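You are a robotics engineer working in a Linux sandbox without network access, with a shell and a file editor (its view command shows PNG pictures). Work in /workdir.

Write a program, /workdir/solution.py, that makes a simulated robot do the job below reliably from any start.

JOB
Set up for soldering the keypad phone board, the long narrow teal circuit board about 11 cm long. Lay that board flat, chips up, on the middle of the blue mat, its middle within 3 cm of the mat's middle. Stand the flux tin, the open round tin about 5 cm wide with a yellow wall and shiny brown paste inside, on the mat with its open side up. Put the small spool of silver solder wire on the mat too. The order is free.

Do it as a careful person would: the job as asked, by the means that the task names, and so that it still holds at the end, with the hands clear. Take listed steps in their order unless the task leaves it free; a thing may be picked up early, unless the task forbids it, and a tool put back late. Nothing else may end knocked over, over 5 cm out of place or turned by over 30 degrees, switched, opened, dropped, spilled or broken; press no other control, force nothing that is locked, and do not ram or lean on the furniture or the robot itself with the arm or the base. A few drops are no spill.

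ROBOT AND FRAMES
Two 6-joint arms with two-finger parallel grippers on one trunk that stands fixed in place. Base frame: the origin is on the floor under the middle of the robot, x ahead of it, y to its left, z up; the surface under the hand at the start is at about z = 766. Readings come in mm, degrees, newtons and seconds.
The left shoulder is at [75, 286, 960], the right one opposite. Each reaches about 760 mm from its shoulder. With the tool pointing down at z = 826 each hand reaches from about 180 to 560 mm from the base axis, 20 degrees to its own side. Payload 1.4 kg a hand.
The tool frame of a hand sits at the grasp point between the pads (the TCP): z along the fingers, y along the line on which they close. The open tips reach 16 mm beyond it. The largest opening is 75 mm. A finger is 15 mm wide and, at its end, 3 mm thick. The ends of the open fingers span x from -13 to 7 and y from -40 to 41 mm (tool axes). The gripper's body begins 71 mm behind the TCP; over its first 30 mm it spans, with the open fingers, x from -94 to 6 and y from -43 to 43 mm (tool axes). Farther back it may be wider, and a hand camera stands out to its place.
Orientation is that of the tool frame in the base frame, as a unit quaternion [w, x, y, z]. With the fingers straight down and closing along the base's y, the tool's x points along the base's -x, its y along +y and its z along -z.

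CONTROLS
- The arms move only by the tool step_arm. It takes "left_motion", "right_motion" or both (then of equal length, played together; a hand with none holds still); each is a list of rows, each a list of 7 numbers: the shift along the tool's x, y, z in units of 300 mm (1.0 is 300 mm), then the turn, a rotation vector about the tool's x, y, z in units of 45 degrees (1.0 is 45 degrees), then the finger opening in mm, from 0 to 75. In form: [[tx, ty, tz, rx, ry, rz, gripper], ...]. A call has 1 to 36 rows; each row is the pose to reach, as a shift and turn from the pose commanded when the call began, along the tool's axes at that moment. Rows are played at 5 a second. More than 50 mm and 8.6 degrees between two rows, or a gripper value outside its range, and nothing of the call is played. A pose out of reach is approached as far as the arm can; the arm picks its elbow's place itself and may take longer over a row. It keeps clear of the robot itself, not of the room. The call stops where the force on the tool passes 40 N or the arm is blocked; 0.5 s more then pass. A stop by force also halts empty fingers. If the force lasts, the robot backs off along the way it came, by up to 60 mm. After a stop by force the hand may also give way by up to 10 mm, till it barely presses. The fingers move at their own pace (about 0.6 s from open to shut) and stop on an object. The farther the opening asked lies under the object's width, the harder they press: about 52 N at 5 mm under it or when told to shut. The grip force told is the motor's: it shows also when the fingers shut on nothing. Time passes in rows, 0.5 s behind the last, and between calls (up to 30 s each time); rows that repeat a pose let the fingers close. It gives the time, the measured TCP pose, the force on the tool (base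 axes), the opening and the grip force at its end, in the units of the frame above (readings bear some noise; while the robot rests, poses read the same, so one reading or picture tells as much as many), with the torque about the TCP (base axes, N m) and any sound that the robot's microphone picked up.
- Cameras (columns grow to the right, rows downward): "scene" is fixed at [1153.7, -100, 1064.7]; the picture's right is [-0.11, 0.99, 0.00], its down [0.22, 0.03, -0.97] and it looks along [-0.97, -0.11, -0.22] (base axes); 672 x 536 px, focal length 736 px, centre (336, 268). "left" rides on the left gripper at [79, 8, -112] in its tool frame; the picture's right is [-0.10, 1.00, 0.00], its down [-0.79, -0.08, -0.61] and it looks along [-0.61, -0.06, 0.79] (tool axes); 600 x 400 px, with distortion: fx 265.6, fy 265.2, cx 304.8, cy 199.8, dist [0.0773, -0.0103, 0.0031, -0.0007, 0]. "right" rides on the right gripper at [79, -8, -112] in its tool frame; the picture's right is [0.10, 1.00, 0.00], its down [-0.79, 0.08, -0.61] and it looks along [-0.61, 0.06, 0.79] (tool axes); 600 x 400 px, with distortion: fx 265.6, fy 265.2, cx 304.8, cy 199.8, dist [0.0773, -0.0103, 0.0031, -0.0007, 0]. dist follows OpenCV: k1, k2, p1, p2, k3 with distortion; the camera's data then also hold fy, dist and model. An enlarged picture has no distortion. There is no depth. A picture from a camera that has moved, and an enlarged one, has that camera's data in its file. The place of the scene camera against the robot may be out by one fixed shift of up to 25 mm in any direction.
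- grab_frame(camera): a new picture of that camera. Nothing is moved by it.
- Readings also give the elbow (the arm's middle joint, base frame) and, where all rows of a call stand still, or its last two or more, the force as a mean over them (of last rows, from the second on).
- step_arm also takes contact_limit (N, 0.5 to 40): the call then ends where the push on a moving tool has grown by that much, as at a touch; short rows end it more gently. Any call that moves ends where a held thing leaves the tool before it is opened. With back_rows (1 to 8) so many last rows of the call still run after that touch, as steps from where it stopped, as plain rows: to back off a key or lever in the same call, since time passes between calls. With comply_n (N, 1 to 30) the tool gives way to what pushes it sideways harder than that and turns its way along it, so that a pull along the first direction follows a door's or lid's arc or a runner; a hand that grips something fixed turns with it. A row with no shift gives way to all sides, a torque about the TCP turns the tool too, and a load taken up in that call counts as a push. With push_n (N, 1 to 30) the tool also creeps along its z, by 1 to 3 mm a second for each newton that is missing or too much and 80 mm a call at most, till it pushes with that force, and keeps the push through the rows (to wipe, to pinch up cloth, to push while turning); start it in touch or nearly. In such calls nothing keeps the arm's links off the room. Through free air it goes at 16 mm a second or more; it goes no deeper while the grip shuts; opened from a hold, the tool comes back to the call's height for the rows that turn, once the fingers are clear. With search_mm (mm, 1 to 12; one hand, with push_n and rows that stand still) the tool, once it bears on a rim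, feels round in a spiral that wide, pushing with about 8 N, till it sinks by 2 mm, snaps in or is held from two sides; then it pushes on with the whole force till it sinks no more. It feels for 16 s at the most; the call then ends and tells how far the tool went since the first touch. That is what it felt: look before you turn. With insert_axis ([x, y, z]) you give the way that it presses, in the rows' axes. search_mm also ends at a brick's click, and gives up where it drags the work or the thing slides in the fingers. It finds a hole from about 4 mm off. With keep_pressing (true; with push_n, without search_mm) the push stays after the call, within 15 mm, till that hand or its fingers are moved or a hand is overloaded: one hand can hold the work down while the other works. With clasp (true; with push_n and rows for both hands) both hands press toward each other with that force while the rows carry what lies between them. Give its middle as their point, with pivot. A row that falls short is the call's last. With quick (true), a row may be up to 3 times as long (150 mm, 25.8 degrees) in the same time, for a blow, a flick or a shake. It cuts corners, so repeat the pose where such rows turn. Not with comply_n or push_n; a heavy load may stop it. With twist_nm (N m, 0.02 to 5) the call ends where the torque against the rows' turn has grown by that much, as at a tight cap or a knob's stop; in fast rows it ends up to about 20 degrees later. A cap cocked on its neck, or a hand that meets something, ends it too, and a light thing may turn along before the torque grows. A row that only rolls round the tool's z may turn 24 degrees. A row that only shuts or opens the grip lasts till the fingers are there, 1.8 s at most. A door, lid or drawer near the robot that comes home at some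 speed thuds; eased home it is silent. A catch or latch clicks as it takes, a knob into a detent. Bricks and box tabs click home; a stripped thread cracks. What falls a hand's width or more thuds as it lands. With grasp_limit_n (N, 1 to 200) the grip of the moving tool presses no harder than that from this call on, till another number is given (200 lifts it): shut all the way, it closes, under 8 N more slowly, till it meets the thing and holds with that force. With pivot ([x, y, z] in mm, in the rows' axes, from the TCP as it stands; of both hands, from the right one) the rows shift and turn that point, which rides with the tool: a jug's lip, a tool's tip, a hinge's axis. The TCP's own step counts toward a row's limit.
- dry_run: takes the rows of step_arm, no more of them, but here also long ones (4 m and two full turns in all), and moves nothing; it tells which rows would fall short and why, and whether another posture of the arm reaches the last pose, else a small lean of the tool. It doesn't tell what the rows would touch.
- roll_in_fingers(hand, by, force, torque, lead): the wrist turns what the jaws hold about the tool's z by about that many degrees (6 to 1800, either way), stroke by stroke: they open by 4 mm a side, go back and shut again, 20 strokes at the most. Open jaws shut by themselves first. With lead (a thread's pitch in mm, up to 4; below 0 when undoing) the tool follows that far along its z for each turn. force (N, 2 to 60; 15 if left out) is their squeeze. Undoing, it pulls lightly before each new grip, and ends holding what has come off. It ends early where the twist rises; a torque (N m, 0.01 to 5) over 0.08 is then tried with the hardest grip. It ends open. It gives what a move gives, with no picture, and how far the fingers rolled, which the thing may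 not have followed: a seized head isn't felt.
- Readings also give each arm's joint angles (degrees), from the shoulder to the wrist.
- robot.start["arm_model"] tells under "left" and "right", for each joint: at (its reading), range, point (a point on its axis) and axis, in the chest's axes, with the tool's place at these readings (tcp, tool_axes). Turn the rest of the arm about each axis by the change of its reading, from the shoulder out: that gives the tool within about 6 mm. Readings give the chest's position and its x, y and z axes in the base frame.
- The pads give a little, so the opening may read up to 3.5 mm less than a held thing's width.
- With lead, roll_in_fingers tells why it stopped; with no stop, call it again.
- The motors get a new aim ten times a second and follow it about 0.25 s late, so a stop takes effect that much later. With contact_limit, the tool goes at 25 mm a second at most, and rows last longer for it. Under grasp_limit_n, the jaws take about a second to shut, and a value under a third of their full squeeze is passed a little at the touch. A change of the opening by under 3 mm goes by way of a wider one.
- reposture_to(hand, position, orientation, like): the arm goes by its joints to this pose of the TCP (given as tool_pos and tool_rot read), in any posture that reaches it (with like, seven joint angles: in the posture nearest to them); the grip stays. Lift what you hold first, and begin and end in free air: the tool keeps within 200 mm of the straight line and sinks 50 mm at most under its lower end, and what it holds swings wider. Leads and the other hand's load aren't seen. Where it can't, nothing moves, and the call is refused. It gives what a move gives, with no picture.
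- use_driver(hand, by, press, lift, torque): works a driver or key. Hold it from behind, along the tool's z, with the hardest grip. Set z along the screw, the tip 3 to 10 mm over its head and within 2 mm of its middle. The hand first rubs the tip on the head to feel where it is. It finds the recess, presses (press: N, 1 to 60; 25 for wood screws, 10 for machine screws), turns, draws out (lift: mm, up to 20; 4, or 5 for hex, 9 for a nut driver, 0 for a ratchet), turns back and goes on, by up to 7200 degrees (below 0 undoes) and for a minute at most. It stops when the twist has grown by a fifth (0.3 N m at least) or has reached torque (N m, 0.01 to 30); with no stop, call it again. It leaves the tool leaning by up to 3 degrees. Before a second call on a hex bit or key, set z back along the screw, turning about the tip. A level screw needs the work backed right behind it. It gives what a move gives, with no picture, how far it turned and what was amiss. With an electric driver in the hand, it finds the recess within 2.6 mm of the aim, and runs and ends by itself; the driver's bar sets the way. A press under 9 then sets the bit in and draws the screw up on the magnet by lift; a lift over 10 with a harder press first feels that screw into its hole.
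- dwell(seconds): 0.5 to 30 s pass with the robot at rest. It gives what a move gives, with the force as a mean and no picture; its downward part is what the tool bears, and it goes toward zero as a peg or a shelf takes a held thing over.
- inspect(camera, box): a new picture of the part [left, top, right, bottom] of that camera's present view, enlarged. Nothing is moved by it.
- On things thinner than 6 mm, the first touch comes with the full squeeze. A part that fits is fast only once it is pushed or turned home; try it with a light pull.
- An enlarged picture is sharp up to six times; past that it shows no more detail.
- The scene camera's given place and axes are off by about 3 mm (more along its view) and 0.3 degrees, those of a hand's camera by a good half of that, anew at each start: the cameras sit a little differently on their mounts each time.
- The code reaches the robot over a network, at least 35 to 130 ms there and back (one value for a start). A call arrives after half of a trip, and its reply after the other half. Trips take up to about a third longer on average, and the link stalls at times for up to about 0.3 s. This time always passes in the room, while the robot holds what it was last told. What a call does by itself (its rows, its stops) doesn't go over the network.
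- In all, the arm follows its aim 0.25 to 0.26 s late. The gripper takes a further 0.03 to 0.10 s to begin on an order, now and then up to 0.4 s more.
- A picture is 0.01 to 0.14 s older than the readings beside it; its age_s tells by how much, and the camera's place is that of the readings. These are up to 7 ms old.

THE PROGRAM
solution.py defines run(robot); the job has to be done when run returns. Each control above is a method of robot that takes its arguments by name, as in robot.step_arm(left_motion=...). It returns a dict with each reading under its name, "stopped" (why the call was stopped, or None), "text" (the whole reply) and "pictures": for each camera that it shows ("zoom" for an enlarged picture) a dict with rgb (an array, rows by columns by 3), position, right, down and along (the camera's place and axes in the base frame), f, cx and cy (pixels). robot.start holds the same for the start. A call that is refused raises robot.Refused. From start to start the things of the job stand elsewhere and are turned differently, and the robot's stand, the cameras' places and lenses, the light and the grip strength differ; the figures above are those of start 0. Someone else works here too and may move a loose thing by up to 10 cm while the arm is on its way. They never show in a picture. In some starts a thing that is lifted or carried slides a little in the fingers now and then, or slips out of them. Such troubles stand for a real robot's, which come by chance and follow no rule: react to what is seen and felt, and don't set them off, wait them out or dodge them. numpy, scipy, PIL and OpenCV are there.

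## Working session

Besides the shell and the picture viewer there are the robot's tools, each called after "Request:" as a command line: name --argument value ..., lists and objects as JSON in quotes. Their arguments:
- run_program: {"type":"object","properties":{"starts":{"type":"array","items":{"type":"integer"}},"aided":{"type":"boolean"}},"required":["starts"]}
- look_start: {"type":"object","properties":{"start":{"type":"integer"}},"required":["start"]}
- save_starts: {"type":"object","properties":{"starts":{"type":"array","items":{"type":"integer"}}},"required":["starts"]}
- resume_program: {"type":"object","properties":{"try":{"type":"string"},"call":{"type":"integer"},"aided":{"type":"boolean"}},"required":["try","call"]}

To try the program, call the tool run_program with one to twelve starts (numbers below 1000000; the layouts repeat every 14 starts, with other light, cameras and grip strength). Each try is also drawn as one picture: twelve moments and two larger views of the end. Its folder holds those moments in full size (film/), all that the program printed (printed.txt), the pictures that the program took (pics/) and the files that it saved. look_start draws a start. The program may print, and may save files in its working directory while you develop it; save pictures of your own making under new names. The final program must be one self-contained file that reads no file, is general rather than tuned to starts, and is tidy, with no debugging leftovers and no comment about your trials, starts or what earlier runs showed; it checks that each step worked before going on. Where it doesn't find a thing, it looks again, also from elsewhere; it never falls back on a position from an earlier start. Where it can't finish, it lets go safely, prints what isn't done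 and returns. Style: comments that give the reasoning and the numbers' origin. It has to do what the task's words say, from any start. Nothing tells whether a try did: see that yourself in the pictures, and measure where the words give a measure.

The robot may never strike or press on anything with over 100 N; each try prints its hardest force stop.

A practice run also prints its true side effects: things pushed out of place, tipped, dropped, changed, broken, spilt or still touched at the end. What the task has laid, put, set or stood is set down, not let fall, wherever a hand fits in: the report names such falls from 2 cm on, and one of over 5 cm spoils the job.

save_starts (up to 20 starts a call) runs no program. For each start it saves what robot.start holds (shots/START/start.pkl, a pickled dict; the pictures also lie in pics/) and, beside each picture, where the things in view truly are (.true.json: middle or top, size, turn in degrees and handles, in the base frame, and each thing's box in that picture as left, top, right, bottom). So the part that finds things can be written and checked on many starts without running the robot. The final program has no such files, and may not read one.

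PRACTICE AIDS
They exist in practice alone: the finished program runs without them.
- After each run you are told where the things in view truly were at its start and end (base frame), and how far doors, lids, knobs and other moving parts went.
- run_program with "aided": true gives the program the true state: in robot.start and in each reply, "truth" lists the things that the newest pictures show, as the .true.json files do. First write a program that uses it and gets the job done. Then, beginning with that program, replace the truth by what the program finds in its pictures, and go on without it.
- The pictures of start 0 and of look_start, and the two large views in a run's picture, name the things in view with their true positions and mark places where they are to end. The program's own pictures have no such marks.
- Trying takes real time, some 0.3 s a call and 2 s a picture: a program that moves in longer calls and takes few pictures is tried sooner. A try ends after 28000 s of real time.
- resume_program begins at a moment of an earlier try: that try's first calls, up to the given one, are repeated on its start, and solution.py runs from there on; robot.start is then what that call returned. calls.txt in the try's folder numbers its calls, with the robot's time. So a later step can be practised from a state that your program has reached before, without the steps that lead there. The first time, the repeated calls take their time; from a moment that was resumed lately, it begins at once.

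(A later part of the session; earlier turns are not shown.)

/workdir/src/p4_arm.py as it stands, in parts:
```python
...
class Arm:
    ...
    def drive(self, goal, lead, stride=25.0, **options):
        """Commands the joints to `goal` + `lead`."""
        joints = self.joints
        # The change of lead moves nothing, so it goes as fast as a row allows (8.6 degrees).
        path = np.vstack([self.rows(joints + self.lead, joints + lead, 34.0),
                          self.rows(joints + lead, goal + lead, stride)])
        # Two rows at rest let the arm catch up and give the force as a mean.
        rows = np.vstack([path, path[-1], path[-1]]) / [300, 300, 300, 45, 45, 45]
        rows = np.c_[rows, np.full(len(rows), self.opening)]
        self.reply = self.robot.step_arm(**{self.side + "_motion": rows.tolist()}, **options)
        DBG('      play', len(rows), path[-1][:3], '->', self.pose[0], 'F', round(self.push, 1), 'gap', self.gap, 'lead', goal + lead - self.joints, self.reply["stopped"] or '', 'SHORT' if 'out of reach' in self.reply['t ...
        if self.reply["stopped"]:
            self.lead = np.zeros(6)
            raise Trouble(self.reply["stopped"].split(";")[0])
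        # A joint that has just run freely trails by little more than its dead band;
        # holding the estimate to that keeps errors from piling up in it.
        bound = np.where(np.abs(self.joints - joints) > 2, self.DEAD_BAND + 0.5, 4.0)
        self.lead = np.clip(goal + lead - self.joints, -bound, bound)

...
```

```bash
cd /workdir; cat src/p5_job.py
```

```text
# ------------------------------------------------------------------ planning

Grasp = namedtuple("Grasp", "turn lean opening")    # turn: the hand's yaw less the thing's
Plan = namedtuple("Plan", "thing pose grasp target lift room")

HOVER = 50.0            # fingertips this high pass over everything on and next to the mat
TIPS = 16.0             # the fingertips' reach beyond the TCP


def hand_pose(thing, pose, grasp, above=0.0):
    """The hand's pose for holding the thing at `pose`, or that much higher."""
    axes = attitude(pose[3] + grasp.turn, grasp.lean)
    # Leaning, the finger's heel, 7 mm behind the tool's axis, is its lowest point.
    rise = thing.tip_height + above + 7 * np.sin(np.radians(grasp.lean))
    return pose[:3] + rise * UP - TIPS * axes[:, 2], axes


def hand_points(thing, grasp):
    """Points, in the thing's frame, of the space that the fingers sweep and of the camera."""
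    parts = [box((55, 80, 105), (-40, -10, 20), (-90,))]    # the camera's underside
    # Cross-sections of a finger: along the tool's z, its front edge and its thickness.
    for z, front, thickness in ((16, -5, 3), (9, -12, 6), (1, -20, 8), (-9, -30, 12), (-20, -41, 18)):
        across = np.linspace(thing.width / 2, grasp.opening / 2 + thickness, 4)
        parts.append(box(np.linspace(front, 7, 5), np.r_[across, -across], (z,)))
    position, axes = hand_pose(thing, np.zeros(4), grasp)
    return position + np.vstack(parts) @ axes.T


def underside(thing):
    """Points all over the thing's footprint, closer together than a cable is wide."""
    outline = thing.outline.astype(np.float32)
    inner = [point for point in box(range(-48, 49, 6), range(-24, 25, 6), (0,))
             if cv2.pointPolygonTest(outline, point[:2], False) > 0]
    return np.vstack([line_edges(outline, 0.0, 4.0)[0], inner])


class Planner:
    """Chooses how to take one thing, where to put it and how high to carry it."""
    AMPLE = 8.0     # room beyond this is no gain: the hand keeps within about 4 mm of its aim

    def __init__(self, arm, bench, poses, thing, failures):
        self.arm, self.bench, self.thing, self.pose = arm, bench, thing, poses[thing]
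        # Each failure asks for a more bent elbow, so that a retry has more reach to spare.
        self.bends = (30 + 6 * failures, 30, 20)
        self.clutter = Clutter(bench, poses, thing)

    def reachable(self, pose, grasp, bend=20.0):
        return all(self.arm.reaches(*hand_pose(self.thing, pose, grasp, above), bend) for above in (HOVER, 0))

    def least_lean(self, grip_turn):
        """Leaning the hand lengthens its reach. None if even a nearly straight arm won't do."""
        for bend, lean in product(self.bends, range(self.thing.least_lean, 43, 3)):
            if self.reachable(self.pose, Grasp(grip_turn, lean, 0), bend):
                return lean
        return None

    def grasps(self):
        """(room, grasp) for each way of taking it that is in reach, the best first."""
        way = self.pose[:2] - self.arm.pivots[0, :2]
        outward = np.degrees(np.arctan2(way[1], way[0]))
        found = []
        for grip_turn in self.thing.grip_turns:
            # Facing outward from the shoulder, the wrist and the camera stay over the mat.
            askew = abs(wrap(self.pose[3] + grip_turn - outward))
            lean = self.least_lean(grip_turn) if askew < 110 else None
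            for slack in () if lean is None else (22, 16, 10):
                grasp = Grasp(grip_turn, lean, self.thing.width + slack)
                room = self.clutter.clearance(placed(hand_points(self.thing, grasp), self.pose))
                # 1 mm of room is worth 10 degrees of lean, 50 of twist or 5 mm of opening.
                found.append((0.1 * lean + 0.02 * askew - 0.2 * slack - min(room, self.AMPLE), room, grasp))
        return [option[1:] for option in sorted(found)]

    def places(self):
        """Where its middle may go, and what each place costs, in mm of room."""
        bench, cells = self.bench, np.s_[::3, ::3]
        spots = bench.grid.xy[cells].reshape(-1, 2)
        off_middle = np.linalg.norm(spots - bench.middle, axis=1)
        if isinstance(self.thing, Board):
            return spots[off_middle < Board.leeway - 5], 0.35 * off_middle[off_middle < Board.leeway - 5]
        # Well inside the mat, clear of the board's place (its half length, a tin's radius and
        # a margin from the middle), on smooth mat rather than in the little trays.
        allowed = (bench.inset[cells].ravel() > self.thing.inset + 14) & (off_middle > 85)
        spots, rough = spots[allowed], blur(np.abs(bench.texture), 12)[cells].ravel()[allowed]
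        # Best near by, with nothing on the way that it would have to be lifted over.
        ways = np.linspace(self.pose[:2], spots, 20, axis=1)
        crossing = self.bench.grid.read(self.clutter.room[1], ways[:, 4:]).min(1) < self.thing.width / 2
        return spots, 0.03 * np.linalg.norm(spots - self.pose[:2], axis=1) + 60 * rough + 3 * crossing

    def target(self, grasp):
        """(room, pose) of the best place for it in this grasp, or None."""
        spots, costs = self.places()
        points = np.vstack([underside(self.thing), hand_points(self.thing, grasp)])
        points = points[points[:, 2] < Clutter.TALLEST]
        options = []
        for swing in range(-90, 91, 10 if isinstance(self.thing, Board) else 30):
            poses = np.c_[spots, np.tile([MAT_Z, self.pose[3] + swing], (len(spots), 1))]
            rooms = self.clutter.clearance(placed(points, poses))
            totals = costs + 0.02 * abs(swing) - np.minimum(rooms, 1.5 * self.AMPLE)
            options += [(totals[k], rooms[k], poses[k]) for k in np.argsort(totals)[:40:8]]
        for _, room, pose in sorted(options, key=lambda option: option[0]):
            if self.reachable(pose, grasp):
                return room, pose
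        return None

    def lift(self, target):
        """The least height over the mat at which it clears all on its way, with 3 mm to
        spare. Carried low, a thing that slips out lands as it was held."""
        path = np.linspace(self.pose, target, 25)
        for lift in Clutter.LEVELS[1:] + 3:
            path[:, 2] = MAT_Z + lift - 2
            if self.clutter.clearance(placed(underside(self.thing), path)).min() > 0:
                break
        return lift

    def plan(self):
        for room, grasp in self.grasps()[:6]:
            found = self.target(grasp)
            if found:
                return Plan(self.thing, self.pose, grasp, found[1], self.lift(found[1]), min(room, found[0]))
        return None


# ------------------------------------------------------------------- the job

class Job:
    # Where the hand looks from: x and y from the mat's middle, z, yaw. Together these
    # show the mat and the sheet beside it from several sides, past the fingers.
    SURVEY = [(-170, 0, 1000, 0), (-130, -90, 970, 0), (-10, -70, 920, 0), (-10, 70, 910, 0),
              (-60, 190, 900, 30), (-130, 140, 950, 20), (-70, 50, 945, 5)]
    SECOND_LOOK = [(-150, 60, 960, 35), (0, 150, 900, 40), (40, 20, 900, -10), (-90, -130, 930, -20)]
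    SQUEEZE = 20.0      # ample for things of a few tens of grams, and kind to the board's edge

    def __init__(self, robot):
        self.robot, self.arm, self.idle = robot, Arm(robot, "right"), Arm(robot, "left")
        # The board goes first: it has the least choice of place, and moving it frees mat for the others.
        self.board = Board()
        self.things = [self.board, Tin(), Spool()]
        self.middle, self.bench, self.poses = None, None, {}

    def make_way(self):
        """Draws the left hand back, then aside to the front of its shoulder. The right arm
        reaches all of the mat, and unlike the left one need not cross the hot air station."""
        x, y, z = self.idle.pose[0]
        for position in ((x - 20, y, max(z, 1000)), (190, max(y, 120), 1005), (180, 300, 1005)):
            self.idle.move(np.array(position), attitude(0, 0))

    def find_mat(self, views):
        """The mat's rough middle, from these views or else by looking round."""
        try:
            return rough_mat_middle(views)
        except Trouble as trouble:
            print("Looking round:", trouble)
        position = self.arm.pose[0]
        for yaw in (-40, 0, 40):
            self.arm.move(position, attitude(yaw, 20))
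            views.append(self.arm.look())
        return rough_mat_middle(views)

    def views_from(self, stations):
        """A picture from each station in reach, with the hand as upright as the arm allows."""
        views = []
        self.arm.opening = Arm.OPEN
        for dx, dy, z, yaw in stations:
            position = np.array([*(self.middle + [dx, dy]), z])
            leaning = (attitude(yaw, lean) for lean in range(0, 46, 5))
            axes = next((axes for axes in leaning if self.arm.reaches(position, axes)), None)
            if axes is not None:
                self.arm.move(position, axes)
                views.append(self.arm.look())
        return views

    def survey(self, expected):
        """Maps the bench and finds the things; looks from more places if any is missing."""
        self.poses = {}
        for stations in (self.SURVEY, self.SECOND_LOOK + self.SURVEY, self.SURVEY):
            try:
                self.bench = Bench(self.views_from(stations), self.middle)
            except Trouble as trouble:
                print("Looking again:", trouble)
                continue
            self.middle, self.arm.error = self.bench.middle, self.bench.views[-1].error
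            found = {thing: thing.find(self.bench, expected.get(thing)) for thing in self.things}
            self.poses = {thing: pose for thing, pose in found.items()
                          if pose is not None and thing.stayed(self.bench.views, pose)}
            DBG('survey', self.middle, self.arm.error, list(found.values())); SAVE(self)
            if len(self.poses) == len(self.things):
                return

    def fault(self, thing):
        """What is still wrong with a thing as last surveyed, or None."""
        if thing not in self.poses:
            return "was not found"
        pose = self.poses[thing]
        off_middle = np.linalg.norm(pose[:2] - self.middle)
        if isinstance(thing, Board):
            if off_middle > thing.leeway:
                return "lies %.0f mm from the mat's middle" % off_middle
        elif self.bench.grid.read(self.bench.inset, pose) < thing.inset:
            return "is not wholly on the mat"
        elif off_middle < 70 and self.fault(self.board):    # half the board and half the tin
            return "is where the board has to go"
        if pose[2] > MAT_Z + 2.5:      # the survey's heights are good to 1.5 mm
            return "rests on something"
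        return None

    def look_at(self, thing, pose):
        """Looks from close by. That corrects the hand's pose; returns the thing's."""
        view = self.arm.look()
        located = self.bench.locate(view, self.arm.error)
        seen, score = thing.search([view], pose, 9)
        DBG('  look', located, view.stat, view.error, seen, round(score, 2))
        if score < thing.least_score - thing.KNOWN:
            raise Trouble("it is no longer where it was")
        # Without the floor's texture to go by, the thing itself is the landmark.
        if not located:
            view.set_error(view.error + np.r_[pose[:2] - seen[:2], 0, 0, 0, 0])
            seen[:2] = pose[:2]
        self.arm.error = view.error
        return seen

    def check_hold(self, thing):
        # The pads give by up to 3.5 mm.
        if not -4.5 < self.arm.gap - thing.width < 2.5:
            raise Trouble("the fingers are %.0f mm apart, not its %.0f" % (self.arm.gap, thing.width))

    def land(self, position, axes):
        """Brings the hand down until it bears on the floor, which should be at this pose."""
        self.arm.settle(position + 5 * UP, axes, 3.0, stride=4)
        early = self.arm.touch_down(position, axes) - position[2]
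        if early > 6:       # more than the map's and the arm's errors together
            raise Trouble("the hand met something %.0f mm over the floor" % early)

    def take(self, plan):
        """Grips the thing; returns the pose at which it lay."""
        arm, thing, grasp = self.arm, plan.thing, plan.grasp
        # Its fitted height counts only at the mat's edge, where it may lie on either level.
        pose = plan.pose.copy()
        pose[2] = np.clip(pose[2], SHEET_Z, self.bench.floor_at(pose))
        arm.opening = grasp.opening
        # Look from the hover, and again with the fingertips just above its top.
        for above, stride in ((HOVER, 25), (thing.height - thing.tip_height + 10, 10)):
            arm.settle(*hand_pose(thing, pose, grasp, above), 4.0, stride)
            pose = self.look_at(thing, pose)
        if thing.tip_height:
            arm.settle(*hand_pose(thing, pose, grasp), 2.5, stride=5)
        else:
            self.land(*hand_pose(thing, pose, grasp))
        arm.grip(0, grasp_limit_n=self.SQUEEZE)
        self.check_hold(thing)
        return pose

    def carry(self, plan, pose):
        """Lifts the thing from `pose` and brings it over its target, checking the hold all the way."""
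        arm, thing, grasp = self.arm, plan.thing, plan.grasp
        first, last = (np.array([*end[:2], MAT_Z + plan.lift, end[3]]) for end in (pose, plan.target))
        arm.settle(*hand_pose(thing, first, grasp), 4.0, stride=5)
        self.check_hold(thing)
        # Short legs, as each one also makes up for the arm's sag.
        legs = np.ceil(max(np.linalg.norm(last[:2] - first[:2]) / 30, abs(last[3] - first[3]) / 12, 1))
        for waypoint in np.linspace(first, last, int(legs) + 1)[1:]:
            arm.move(*hand_pose(thing, waypoint, grasp), stride=8)
            self.check_hold(thing)

    def set_down(self, plan):
        """Corrects the hand's pose from a picture, and opens only once the thing bears on the mat."""
        arm, thing, grasp = self.arm, plan.thing, plan.grasp
        view = arm.look()
        self.bench.locate(view, arm.error)
        DBG('  over', view.stat, view.error)
        arm.error = view.error
        # The hold is checked once more before going down, lest empty fingers land on it.
        arm.move(*hand_pose(thing, plan.target, grasp, plan.lift), stride=8)
        self.check_hold(thing)
        self.land(*hand_pose(thing, plan.target, grasp))
        self.check_hold(thing)
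        arm.relax()
        arm.grip(grasp.opening)

    def withdraw(self):
        """Rises straight up to the hover height; at full stretch it leans the hand to get there."""
        position, axes = self.arm.pose
        position[2] = max(position[2], MAT_Z + HOVER + TIPS)
        leaning = [axes @ turn([0, -lean, 0]) for lean in (0, 3, 6, 9)]
        axes = next((axes for axes in leaning if self.arm.reaches(position, axes, 10)), axes)
        self.arm.settle(position, axes, 8.0, stride=8)

    def let_go(self):
        """Sets down whatever is between the fingers, where the hand is."""
        arm = self.arm
        arm.relax()
        # Fingers that have just lost a thing go on closing, so the gap is read only now.
        if arm.opening == 0 and arm.gap > 3:
            arm.touch_down(*arm.pose)
            arm.relax()
            arm.grip(min(arm.gap + 16, Arm.OPEN))      # no wider, for the neighbours' sake

    def get_clear(self, attempts=3):
        """Empties the hand and lifts it. A thing that slips out meanwhile stops the arm, so it goes again."""
        try:
            self.let_go()
            self.withdraw()
        except Trouble:
            if attempts == 1:
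                raise
            self.get_clear(attempts - 1)

    def next_plan(self, failures):
        """The plan for the first thing that has 3 mm of room, else the roomiest. One that
        has failed three times is put off, as moving the others may help it."""
        best = None
        for thing in sorted(self.poses, key=lambda thing: failures.count(thing) // 3):
            if not self.fault(thing):
                continue
            plan = Planner(self.arm, self.bench, self.poses, thing, failures.count(thing)).plan()
            DBG('plan', thing.name, plan and plan[1:])
            if plan and plan.room >= 3:
                return plan
            if plan and (best is None or plan.room > best.room):
                best = plan
        return best

    def work(self):
        """Moves one thing at a time, surveying after each, until nothing is left that can be put right."""
        pictures = self.robot.start["pictures"]
        views = [View(pictures[arm.side], arm.reading, arm.gap) for arm in (self.arm, self.idle)]
        self.make_way()
        self.middle = self.find_mat(views + [View(pictures["scene"])])
        self.survey({})
        failures = []
        # Three moves do the job; the rest are for things that slip or that someone shifts.
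        for _ in range(12):
            plan = self.next_plan(failures)
            if plan is None:
                return
            expected = dict(self.poses)
            try:
                self.carry(plan, self.take(plan))
                self.set_down(plan)
                expected[plan.thing] = plan.target
            except Trouble as trouble:
                print("The %s has to be tried again: %s." % (plan.thing.name, trouble))
                failures.append(plan.thing)
            self.get_clear()
            self.survey(expected)


def run(robot):
    job = Job(robot)
    try:
        job.work()
    except (Trouble, robot.Refused) as trouble:
        print("Giving up:", trouble)
        try:
            job.get_clear()
        except (Trouble, robot.Refused) as trouble:
            print("The hand could not get clear:", trouble)
    faults = [(thing.name, job.fault(thing)) for thing in job.things if job.fault(thing)]
    for name, fault in faults:
        print("Not done: the %s %s." % (name, fault))
    if not faults:
        print("Done: the board lies on the mat's middle; the tin and the spool are on the mat.")
```

View /workdir/runs/014_start15410/film.png

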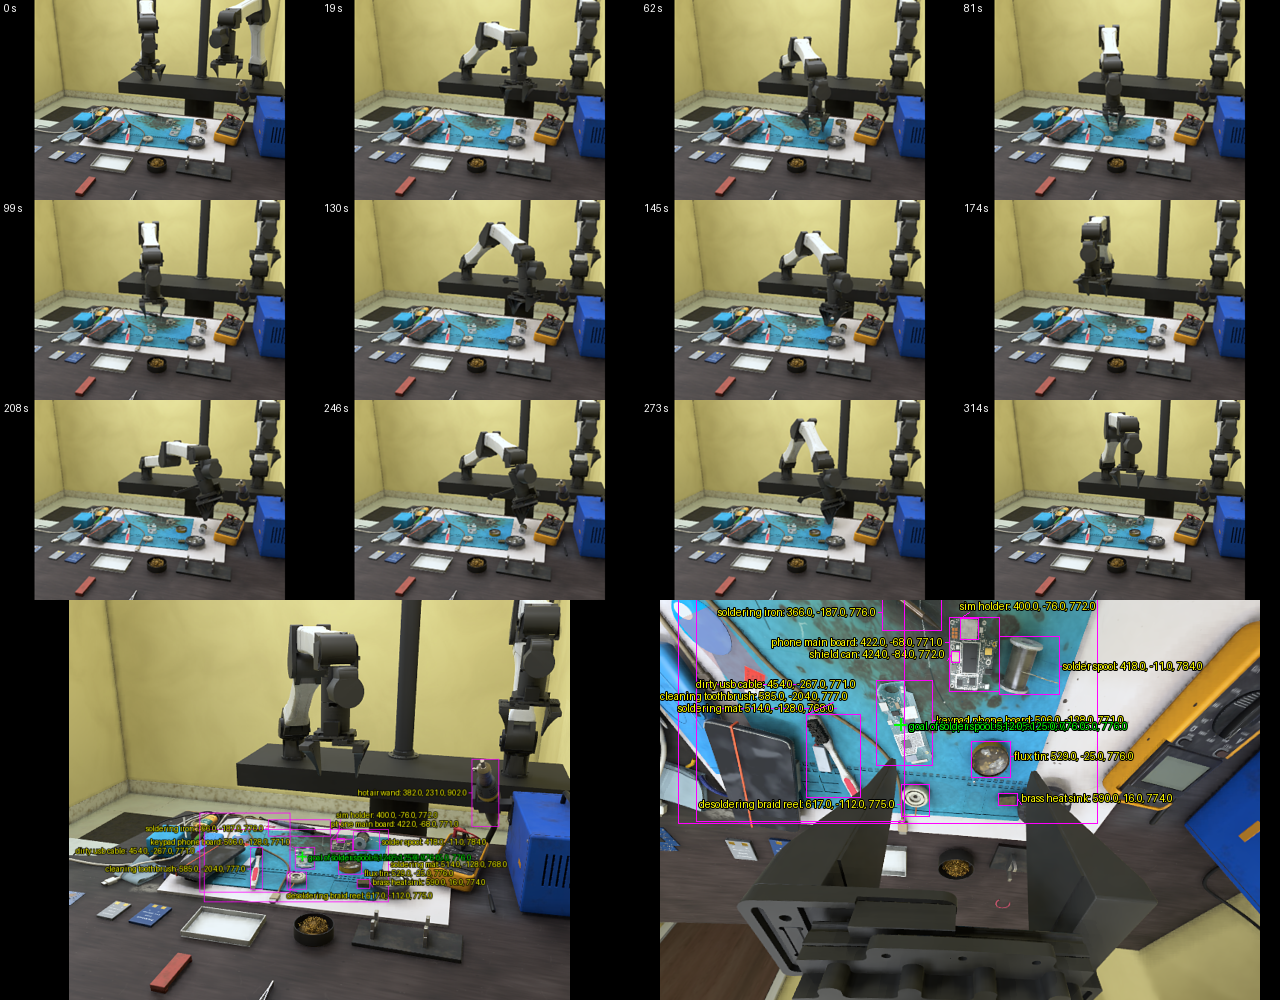

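```bash
cd /workdir; cat src/p3_things.py; cat mk.sh mkfinal.sh dev/lg.sh src/dbg.py
```

```text
# ---------------------------------------------------------------- the things

def placed(local, poses):
    """Points of a thing's own frame at each pose (x, y, z of its underside, yaw)."""
    poses = np.asarray(poses, float)
    cos, sin = np.cos(np.radians(poses[..., 3:])), np.sin(np.radians(poses[..., 3:]))
    x, y, z = np.moveaxis(np.asarray(local, float), -1, 0)
    return np.stack([poses[..., :1] + cos * x - sin * y, poses[..., 1:2] + sin * x + cos * y,
                     poses[..., 2:3] + z], -1)


def line_edges(corners, z, spacing=3.0):
    """Points along a closed polygon, and the direction of the edge at each."""
    points, directions = [], []
    for start, end in zip(np.array(corners, float), np.roll(corners, -1, axis=0)):
        length = np.linalg.norm(end - start)
        count = max(1, round(length / spacing))
        for k in range(count):
            points.append([*(start + (end - start) * (k + 0.5) / count), z])
            directions.append([*((end - start) / length), 0])
    return np.array(points), np.array(directions)


def circle_edges(centre, first_axis, second_axis, radius, count):
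    angles = np.linspace(0, 2 * np.pi, count, endpoint=False)[:, None]
    return (centre + radius * (np.cos(angles) * first_axis + np.sin(angles) * second_axis),
            np.cos(angles) * second_axis - np.sin(angles) * first_axis)


def joined(edge_sets):
    return tuple(np.vstack(part) for part in zip(*edge_sets))


def rectangle(x0, x1, y0, y1):
    return [(x0, y0), (x1, y0), (x1, y1), (x0, y1)]


def peaks(raster, apart, count):
    cells = np.argwhere(raster == maximum_filter(raster, apart))
    return [tuple(cell) for cell in cells[np.argsort(-raster[tuple(cells.T)])[:count]]]


class Thing:
    """A thing's own frame has its origin under its middle and y along the line on
    which the fingers close. Subclasses give, with measures taken from close pictures:

    outline, height, width    its footprint, its height and its size between the fingers
    edges(eye)                its visible edges for an eye in its own frame
    plan_height               the height at which most of those edges lie
    period, yaw_step          the turn after which it looks the same (0 if it is round),
                              and a turn that shifts its edges by a few mm
    tile                      how far it may move before its outline looks different
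    least_score               a score between what it and what clutter reach (see `score`)
    coloured_right(...)       a colour check against things of like shape
    tip_height                how far over the floor the fingertips hold it
    least_lean                the hand's least lean, which stands the slanted fingers more upright
    grip_turns                the hand's possible yaws, from its own
    inset                     how far inside the mat's edge its middle has to be (tin and spool)
    """
    KNOWN = 0.05    # where it is expected there is no rival, so that much less score will do

    def solid(self, pose):
        """Corner points of its body."""
        return placed([(*corner, z) for corner in self.outline for z in (0, self.height)], pose)

    def score(self, views, poses, smooth=0.0):
        """For each pose, how well the pictures' edges follow the thing's: 0 by chance, 1 at best."""
        total, count, wanted = 0.0, 0.0, 0
        typical = poses.mean(0)
        for view in views:
            eye = turn([0, 0, -typical[3]]) @ (view.eye - typical[:3])
            points, directions = self.edges(eye)
            pixels = view.project(placed(points, poses))
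            along = view.project(placed(points + directions, poses)) - pixels
            field, seen = view.sample(view.smoothed(smooth), pixels)
            total = total + ((field * doubled(along)).sum(-1) * seen).sum(-1)
            count, wanted = count + seen.sum(-1), wanted + len(points)
        # A pose that is mostly out of view must not win on a few lucky points.
        return total / np.maximum(count, 0.35 * wanted)

    def refine(self, views, pose, stages):
        """Climbs to the best pose nearby; each stage is (step in mm, step in z, blur in pixels)."""
        pose = np.array(pose, float)
        moves = box((0, -1, 1), (0, -1, 1), (0, -1, 1))
        lever = np.abs(self.outline).max()
        for step, rise, smooth in stages:
            steps = np.c_[moves[:, :2] * step, np.zeros(27), moves[:, 2] * np.degrees(step / lever) * bool(self.period)]
            if rise:
                # Height shows mostly as size, so it is tried along the line of sight.
                sight = np.mean([view.eye for view in views], axis=0) - pose[:3]
                steps = np.vstack([steps + np.r_[sign * rise * sight / sight[2], 0] for sign in (0, -1, 1)])
            for _ in range(8):
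                scores = self.score(views, pose + steps, smooth)
                pose = pose + steps[scores.argmax()]
                if scores.argmax() == 0:
                    break
        return pose, scores.max()

    def template(self, eye, yaw, step):
        """Its edges as a plan at `plan_height` shows them to an eye at that offset from it."""
        points, directions = self.edges(turn([0, 0, -yaw]) @ eye)
        ends = placed(np.stack([points, points + directions]), [0, 0, 0, yaw])
        near, far = (eye + (ends - eye) * (self.plan_height - eye[2]) / (ends[..., 2:] - eye[2]))[..., :2]
        cells = np.rint(near / step).astype(int)
        half = np.abs(cells).max()
        kernel = np.zeros((2 * half + 1, 2 * half + 1, 2), np.float32)
        np.add.at(kernel, tuple((cells + half).T), doubled((far - near)[:, ::-1]) / len(cells))
        return kernel

    def candidates(self, bench, count=12):
        """The poses at which its edges best fit the survey. A tall thing looks
        different from place to place, so each tile of the bench has its own template."""
        grid = Grid(bench.grid.low, bench.grid.xy[-1, -1], 1.5)
        yaws = np.arange(0, self.period, self.yaw_step) if self.period else np.zeros(1)
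        size, rim = int(self.tile / grid.step), 30
        fits, weight = np.zeros((len(yaws), *grid.shape)), 0
        for view in bench.views:
            image, seen = view.plan(grid, bench.floor_at(grid.xy) + self.plan_height)
            seen = morph(seen, cv2.MORPH_ERODE, 5)
            weight = weight + seen
            field = np.pad(blur(edge_field(image) * seen[..., None], 0.8), ((rim, rim), (rim, rim), (0, 0)))
            for i, j in product(range(0, grid.shape[0], size), range(0, grid.shape[1], size)):
                tile = np.s_[i:i + size, j:j + size]
                if not seen[tile].any():
                    continue
                eye = view.eye - [*grid.xy[tile][seen[tile]].mean(0), MAT_Z]
                patch = field[i:i + size + 2 * rim, j:j + size + 2 * rim]
                for fit, yaw in zip(fits, yaws):
                    kernel = self.template(eye, yaw, grid.step)
                    match = sum(cv2.filter2D(patch[..., k], -1, kernel[..., k]) for k in (0, 1))
                    fit[tile] += match[rim:-rim, rim:-rim] * seen[tile]
        return [np.array([*grid.xy[cell], bench.floor_at(grid.xy[cell]), yaws[fits[:, cell[0], cell[1]].argmax()]])
                for cell in peaks(fits.max(0) / np.maximum(weight, 2.5), 9, count)]

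    def search(self, views, pose, reach):
        """The best pose within `reach` of this one, and its score."""
        shifts = np.arange(-reach, reach + 1, 1.5)
        around = box(shifts, shifts, (0,))
        yaws = self.yaw_step * np.linspace(-1, 1, 5) if self.period else np.zeros(1)
        batches = [pose + np.c_[around, np.full(len(around), yaw)] for yaw in yaws]
        scores = np.concatenate([self.score(views, poses, 1.0) for poses in batches])
        return self.refine(views, np.vstack(batches)[scores.argmax()], [(0.8, 0, 1.0), (0.4, 0, 0.0)])

    def shades(self, views, pose, white, local):
        """Colours (see `colours`) that the views show at points of the thing."""
        samples = [view.sample(view.rgb, view.project(placed(local, pose))[None]) for view in views]
        return colours(np.vstack([image[seen] for image, seen in samples]), white)

    def best_of(self, bench, guesses, least_score):
        """The best fit near any of these poses, or None if none looks like it."""
        best, best_score = None, least_score
        for pose in guesses:
            pose, score = self.refine(bench.views, pose, [(1.0, 0, 1.0), (0.5, 0.5, 0.0)])
            DBG('   fit', self.name, pose, round(score, 2), self.coloured_right(bench.views, pose, bench.white)) if score > self.least_score - 0.07 else 0
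            if score > best_score and self.coloured_right(bench.views, pose, bench.white):
                best, best_score = pose, score
        return best

    def stayed(self, views, pose):
        """Whether the newest view of that place still shows it: someone may have moved it during the survey."""
        for view in reversed(views):
            _, seen = view.sample(view.rgb, view.project(self.solid(pose))[None])
            if seen.all():
                DBG('   stayed', self.name, round(self.score([view], pose[None], 1.0)[0], 2))
                # One unrefined view scores less than the survey, but bare floor scores near 0.
                return self.score([view], pose[None], 1.0)[0] > 0.4 * self.least_score
        return True

    def find(self, bench, expected):
        """Its pose in the survey, or None. The whole bench is searched unless it shows where it is expected."""
        near = [] if expected is None else [self.search(bench.views, expected, 6)[0]]
        pose = self.best_of(bench, near, self.least_score - self.KNOWN)
        return self.best_of(bench, self.candidates(bench), self.least_score) if pose is None else pose


class Board(Thing):
    name = "keypad phone board"
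    height, plan_height, width = 3.0, 2.0, 37.0
    outline = np.array([(-50, -10), (-50, 15), (-36, 18.5), (43, 18.5), (50, 12), (50, -10), (44, -18.5), (-45, -18.5)])
    period, yaw_step, tile, least_score = 360.0, 6.0, 1000.0, 0.45
    leeway = 21.0       # of the 30 mm allowed; the rest is for the error in the mat's middle
    # Only its 1.2 mm edge can be pinched, so the fingertips go right down to the floor.
    tip_height, least_lean, grip_turns = 0.0, 0, (0, 180)
    # Its parts: the small can, a black chip, the SIM holder, a white chip, the
    # shield frame, the chip in that frame and the connector.
    parts = [rectangle(-32, -22.3, -20, -11.5), rectangle(-21, -15.5, -10, -2), rectangle(-23, -9, 1, 17),
             rectangle(-11.5, -6.5, -19, -14), [(7, -18.5), (7, 13.5), (26, 13.5), (27.5, 3), (35, 0), (36, -18.5)],
             rectangle(15, 25.5, -12, -2), rectangle(45.5, 50, -10, 11.5)]
    pattern = joined([line_edges(part, 2.5) for part in parts] + [line_edges(outline, 1.0, 6.0)])

    def edges(self, eye):
        return self.pattern

    def coloured_right(self, views, pose, white):
        # The bare strip across its middle is teal; the other phone board is near black.
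        _, red, _ = self.shades(views, pose, white, box((-3, 0, 3), (-10, -5, 0, 5, 10), (1,)))
        return red.size > 0 and np.median(red) < 0.9


class Tin(Thing):
    name = "flux tin"
    height, plan_height, width = 12.0, 12.0, 46.0
    period, tile, least_score = 0.0, 75.0, 0.62     # its sharp rim stands out best of the three
    # Held low on its wall, from any side, so the fingers never come near the paste.
    tip_height, least_lean, grip_turns, inset = 2.5, 9, range(-60, 121, 15), 27.0
    rim = circle_edges(height * UP, *np.eye(3)[:2], width / 2, 40)
    outline = rim[0][::2, :2]

    def edges(self, eye):
        # The whole rim, and the foot where the wall faces the eye enough to set it apart.
        points, directions = self.rim
        facing = (points[:, :2] * (eye[:2] - points[:, :2])).sum(1) > 0.15 * self.width / 2 * eye[2]
        return joined([self.rim, (points[facing] - self.height * UP, directions[facing])])

    def coloured_right(self, views, pose, white):
        # The brown paste lacks blue, except under its solder blobs and its gloss.
        _, red, blue = self.shades(views, pose, white, box(range(-14, 15, 4), range(-14, 15, 4), (10,)))
        return red.size > 0 and np.mean((blue < 0.88) & (red > 0.95)) > 0.25


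class Spool(Thing):
    """Lies on its side, its axis along y."""
    name = "solder spool"
    height, plan_height, width = 29.0, 14.5, 39.0
    outline = np.array(rectangle(-14.5, 14.5, -19.5, 19.5))
    period, yaw_step, tile, least_score = 180.0, 15.0, 75.0, 0.37   # a mirror has faint edges
    core, bore, flange = 11.5, 4.5, 2.0     # radii of the wound wire and of the hole; a flange's thickness
    # Held by its end faces it cannot roll, and the fingers keep off the loose end of its wire.
    tip_height, least_lean, grip_turns, inset = 5.0, 9, (0, 180), 30.0

    def edges(self, eye):
        across, axis, _ = np.eye(3)
        middle, end = self.height / 2 * UP, self.width / 2
        sight = (eye - middle) / np.linalg.norm(eye - middle)
        side = np.array([sight[2], 0, -sight[0]]) / np.hypot(sight[0], sight[2])
        along = np.linspace(-14, 14, 12)[:, None] * axis
        sets = [(middle + along + sign * self.core * side, np.tile(axis, (12, 1))) for sign in (-1, 1)]
        for offset in (-end, self.flange - end, end - self.flange, end):
            sets.append(circle_edges(middle + offset * axis, across, UP, self.height / 2, 18))
        if abs(sight[1]) > 0.3:
            sets.append(circle_edges(middle + np.sign(sight[1]) * end * axis, across, UP, self.bore, 8))
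        points, directions = joined(sets)
        # Drop what lies behind the core or a flange.
        way = points[:, None] - middle + np.arange(1.0, 50, 1.5)[:, None] * sight
        radius, offset = np.hypot(way[..., 0], way[..., 2]), np.abs(way[..., 1])
        body = np.where(offset > end - self.flange - 0.1, self.height / 2, self.core)
        shown = ~((radius < body - 0.3) & (offset < end + 0.1)).any(1)
        return points[shown], directions[shown]

    def coloured_right(self, views, pose, white):
        # Silver: grey, tinged by whatever it mirrors.
        _, red, blue = self.shades(views, pose, white, box((-6, -2, 2, 6), range(-12, 13, 6), (self.height / 2,)))
        return red.size > 0 and abs(np.median(red) - 1) < 0.25 and abs(np.median(blue) - 1) < 0.2


#!/bin/bash
cd /workdir; cat src/p1_head.py src/p2_view.py src/p3_things.py src/p4_arm.py "$@" > solution.py; python -c "import solution"
#!/bin/bash
cd /workdir; cat src/p1_head.py src/p2_view.py src/p3_things.py src/p4_arm.py src/p5_job.py | grep -v -E 'DBG\(|view\.stat|SAVE\(' > solution.py; python -c "import solution"
#!/bin/bash
grep -v picture $1/log.txt | sed -e 's/np.float64//g; s/array//g; s/  */ /g; s/\[ /[/g' | cut -c1-170 | awk '/survey/{s=1} s' | grep -v 'gap 7[45]' | grep -v None$ | grep -v ' fit '


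import pickle, time
np.set_printoptions(precision=1, suppress=True, linewidth=200)
_T = time.process_time(); _N = [0]
def DBG(*a):
    with open('log.txt', 'a') as f: print('%4.0f' % (time.process_time() - _T), *a, file=f)
def SAVE(job):
    B = job.bench; im = B.image[:, :, ::-1].astype('u1').copy()
    C = Clutter(B, job.poses, None)
    H = np.sum(C.masks, 0); col = cv2.applyColorMap((H * 50).astype('u1'), cv2.COLORMAP_AUTUMN); im[H > 0] = im[H > 0] // 2 + col[H > 0] // 2
    cv2.drawContours(im, cv2.findContours(B.on_mat.astype('u1'), 0, 2)[0], -1, (0, 255, 0))
    cv2.imwrite('map%d.png' % _N[0], np.hstack([B.image[:, :, ::-1].astype('u1'), im])); _N[0] += 1
_look = Arm.look
_L = []
def look(self):
    r = self.robot.grab_frame(camera=self.side)["pictures"][self.side]
    _L.append((r, self.reading, self.gap, self.error.copy())); DBG('      picture', len(_L) - 1)
    view = View(r, self.reading, self.gap); view.set_error(self.error); return view
Arm.look = look
_run = run
def run(robot):
    try: _run(robot)
    finally: pickle.dump((robot.start, _L), open('views.pkl', 'wb'))
```

```bash
cd /workdir; python - <<'E'
from PIL import Image
d='runs/014_start15410/'
ims=[Image.open(d+'film/08_208s.png').convert('RGB'),Image.open(d+'film/09_246s.png').convert('RGB')]
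print([i.size for i in ims])
ps=[Image.open(d+'pics/%s_right.png'%n).convert('RGB') for n in ('118','120','146','149')]
W=Image.new('RGB',(1344,536+800))
for k,i in enumerate(ims): W.paste(i.resize((672,536)),(672*k,0))
for k,i in enumerate(ps): W.paste(i,(600*(k%2),536+400*(k//2)))
W.save('dev/knock.png')
E
./mk.sh src/p5_job.py src/dbg.py
```

```text
[(640, 400), (640, 400)]
```

View /workdir/dev/knock.png

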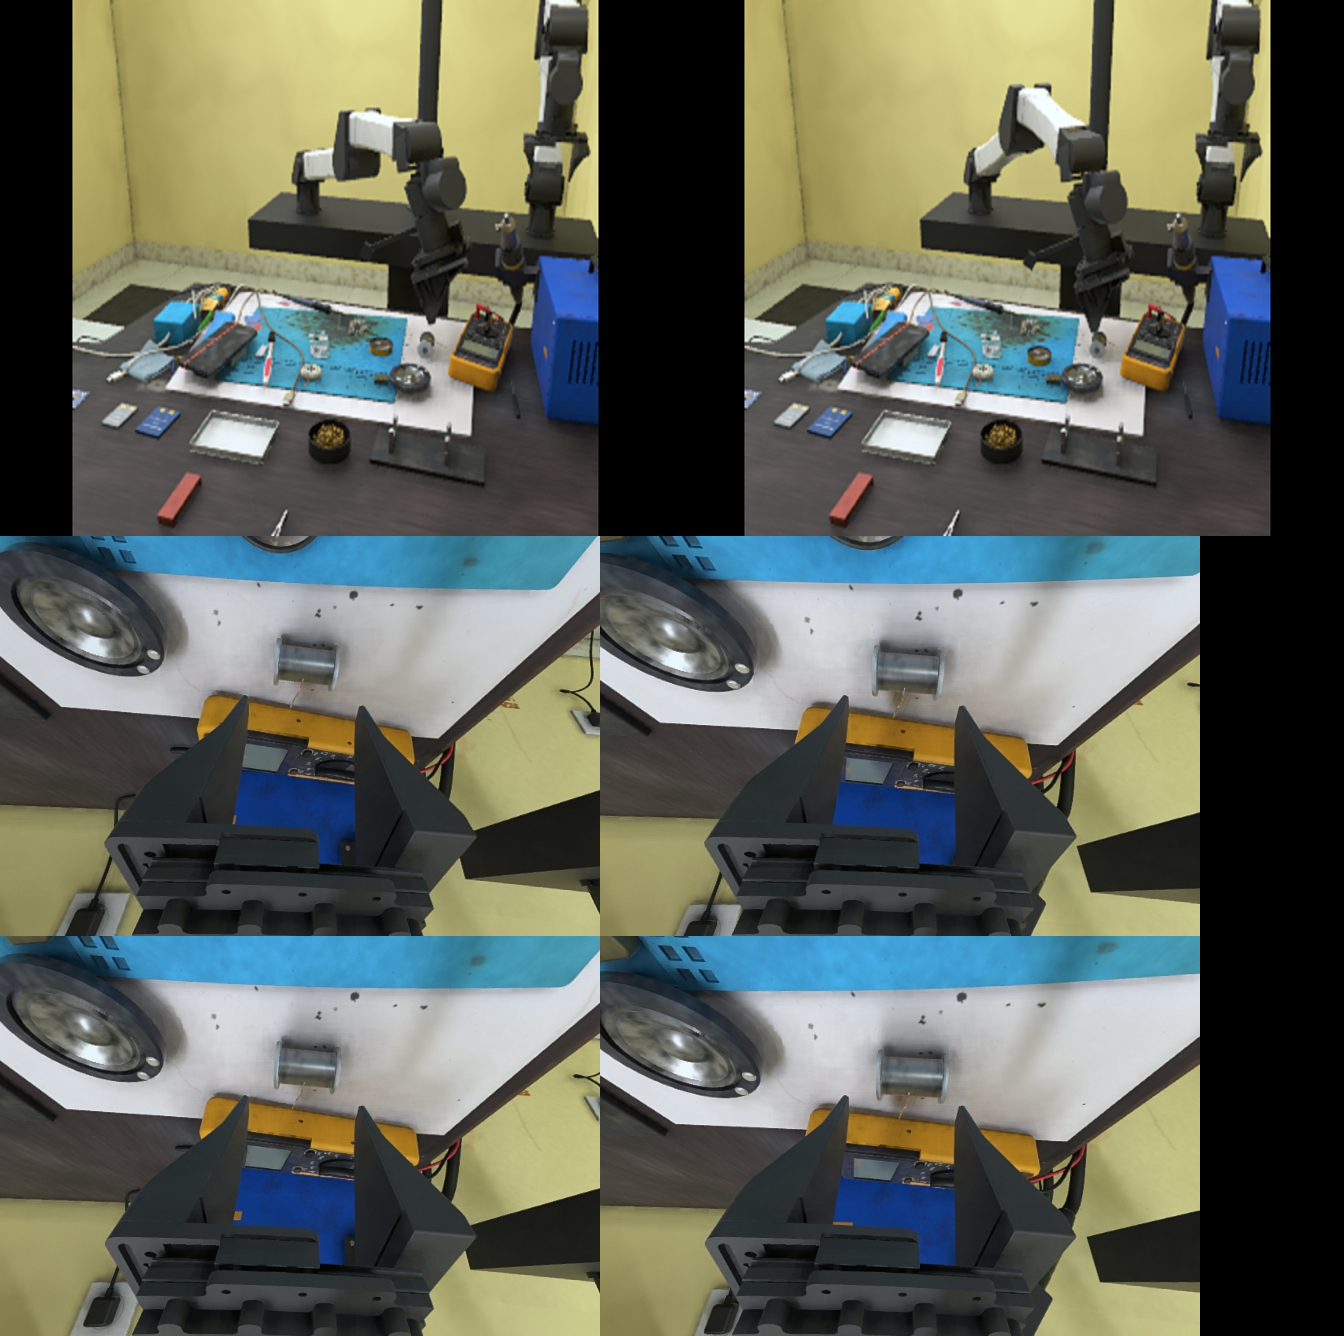

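```bash
cd /workdir; sed -i "s/'gap', self.gap, 'lead'/'gap', self.gap, 'q', self.joints, 'Fv', self.read('wrist_force'), 'lead'/" src/p4_arm.py; ./mk.sh src/p5_job.py src/dbg.py; grep -n "'Fv'" solution.py | cut -c1-80
```

```text
837:        DBG('      play', len(rows), path[-1][:3], '->', self.pose[0], 'F', 
```

Request:
run_program --starts '[15410]'

```text
start 15410: the program ran to its end; ended at 262 s after 135 calls; force stops 0; side effects: none; picture: runs/015_start15410/film.png
truly, at the start (base frame, mm): keypad phone board middle [501.0, -28.0, 771.0], turned -90.0 degrees; soldering mat middle [514.0, -128.0, 768.0], turned -83.0 degrees; flux tin middle [389.0, 60.0, 772.0], turned 152.0 degrees; solder spool middle [469.0, 93.0, 781.0], turned -90.0 degrees; hot air wand middle [382.0, 231.0, 902.0], turned -96.0 degrees; soldering iron middle [367.0, -187.0, 776.0], turned -23.0 degrees; red test plug middle [381.0, 182.0, 811.0], turned -99.0 degrees; black test plug middle [371.0, 192.0, 805.0], turned -99.0 degrees; iron temperature knob middle [351.0, 312.0, 849.0], turned to 0.0 degrees (shut -120.0, open 120.0); sim holder middle [400.0, -76.0, 772.0], turned -83.0 degrees; shield can middle [424.0, -84.0, 772.0], turned -83.0 degrees; meter range dial middle [424.0, 193.0, 802.0], turned to -0.0 degrees (shut -120.0, open 120.0); phone main board middle [422.0, -68.0, 771.0], turned -83.0 degrees; dirty usb cable middle [453.0, -267.0, 771.0]; meter max button middle [458.0, 162.0, 802.0], slid to -0.0 (shut 0.0, open 2.0); round opening pick middle [445.0, -300.0, 770.0], turned -90.0 degrees
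truly, at the end (base frame, mm): keypad phone board middle [507.0, -128.0, 771.0], turned -70.0 degrees; soldering mat middle [514.0, -128.0, 768.0], turned -83.0 degrees; flux tin middle [402.0, -13.0, 776.0], turned 152.0 degrees; solder spool middle [504.0, 10.0, 779.0], turned -90.0 degrees; shield can middle [424.0, -84.0, 772.0], turned -83.0 degrees; phone main board middle [422.0, -67.0, 771.0], turned -83.0 degrees; sim holder middle [400.0, -76.0, 772.0], turned -83.0 degrees; soldering iron middle [366.0, -187.0, 776.0], turned -23.0 degrees; iron temperature knob middle [351.0, 312.0, 849.0], turned to 0.0 degrees (shut -120.0, open 120.0); air flow knob middle [348.0, 362.0, 849.0], turned to -120.0 degrees (shut -120.0, open 120.0); hot air wand middle [382.0, 231.0, 902.0], turned -96.0 degrees; desoldering braid reel middle [617.0, -112.0, 775.0], turned -90.0 degrees; brass heat sink middle [590.0, 16.0, 774.0], turned -90.0 degrees; hot air temperature knob middle [343.0, 412.0, 849.0], turned to -120.0 degrees (shut -120.0, open 120.0); cleaning toothbrush middle [585.0, -204.0, 777.0], turned -73.0 degrees; dirty usb cable middle [454.0, -267.0, 771.0]
truly, parts that move: iron temperature knob turns from -120 (shut) to 120 (open) degrees: 0 at the start, 0 to 0 on the way, 0 at the end; meter range dial turns from -120 (shut) to 120 (open) degrees: -0 at the start, -0 to -0 on the way, -0 at the end; meter max button slides from 0 (shut) to 2 (open) mm: -0 at the start, -0 to -0 on the way, -0 at the end; air flow knob turns from -120 (shut) to 120 (open) degrees: -120 at the start, -120 to -120 on the way, -120 at the end; hot air temperature knob turns from -120 (shut) to 120 (open) degrees: -120 at the start, -120 to -120 on the way, -120 at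 the end; iron switch slides from 0 (shut) to 12 (open) mm: -0 at the start, -0 to -0 on the way, -0 at the end; hot air switch slides from 0 (shut) to 12 (open) mm: -0 at the start, -0 to -0 on the way, -0 at the end; uv torch button slides from 0 (shut) to 2 (open) mm: -0 at the start, -0 to -0 on the way, -0 at the end
Done: the board lies on the mat's middle; the tin and the spool are on the mat.
```

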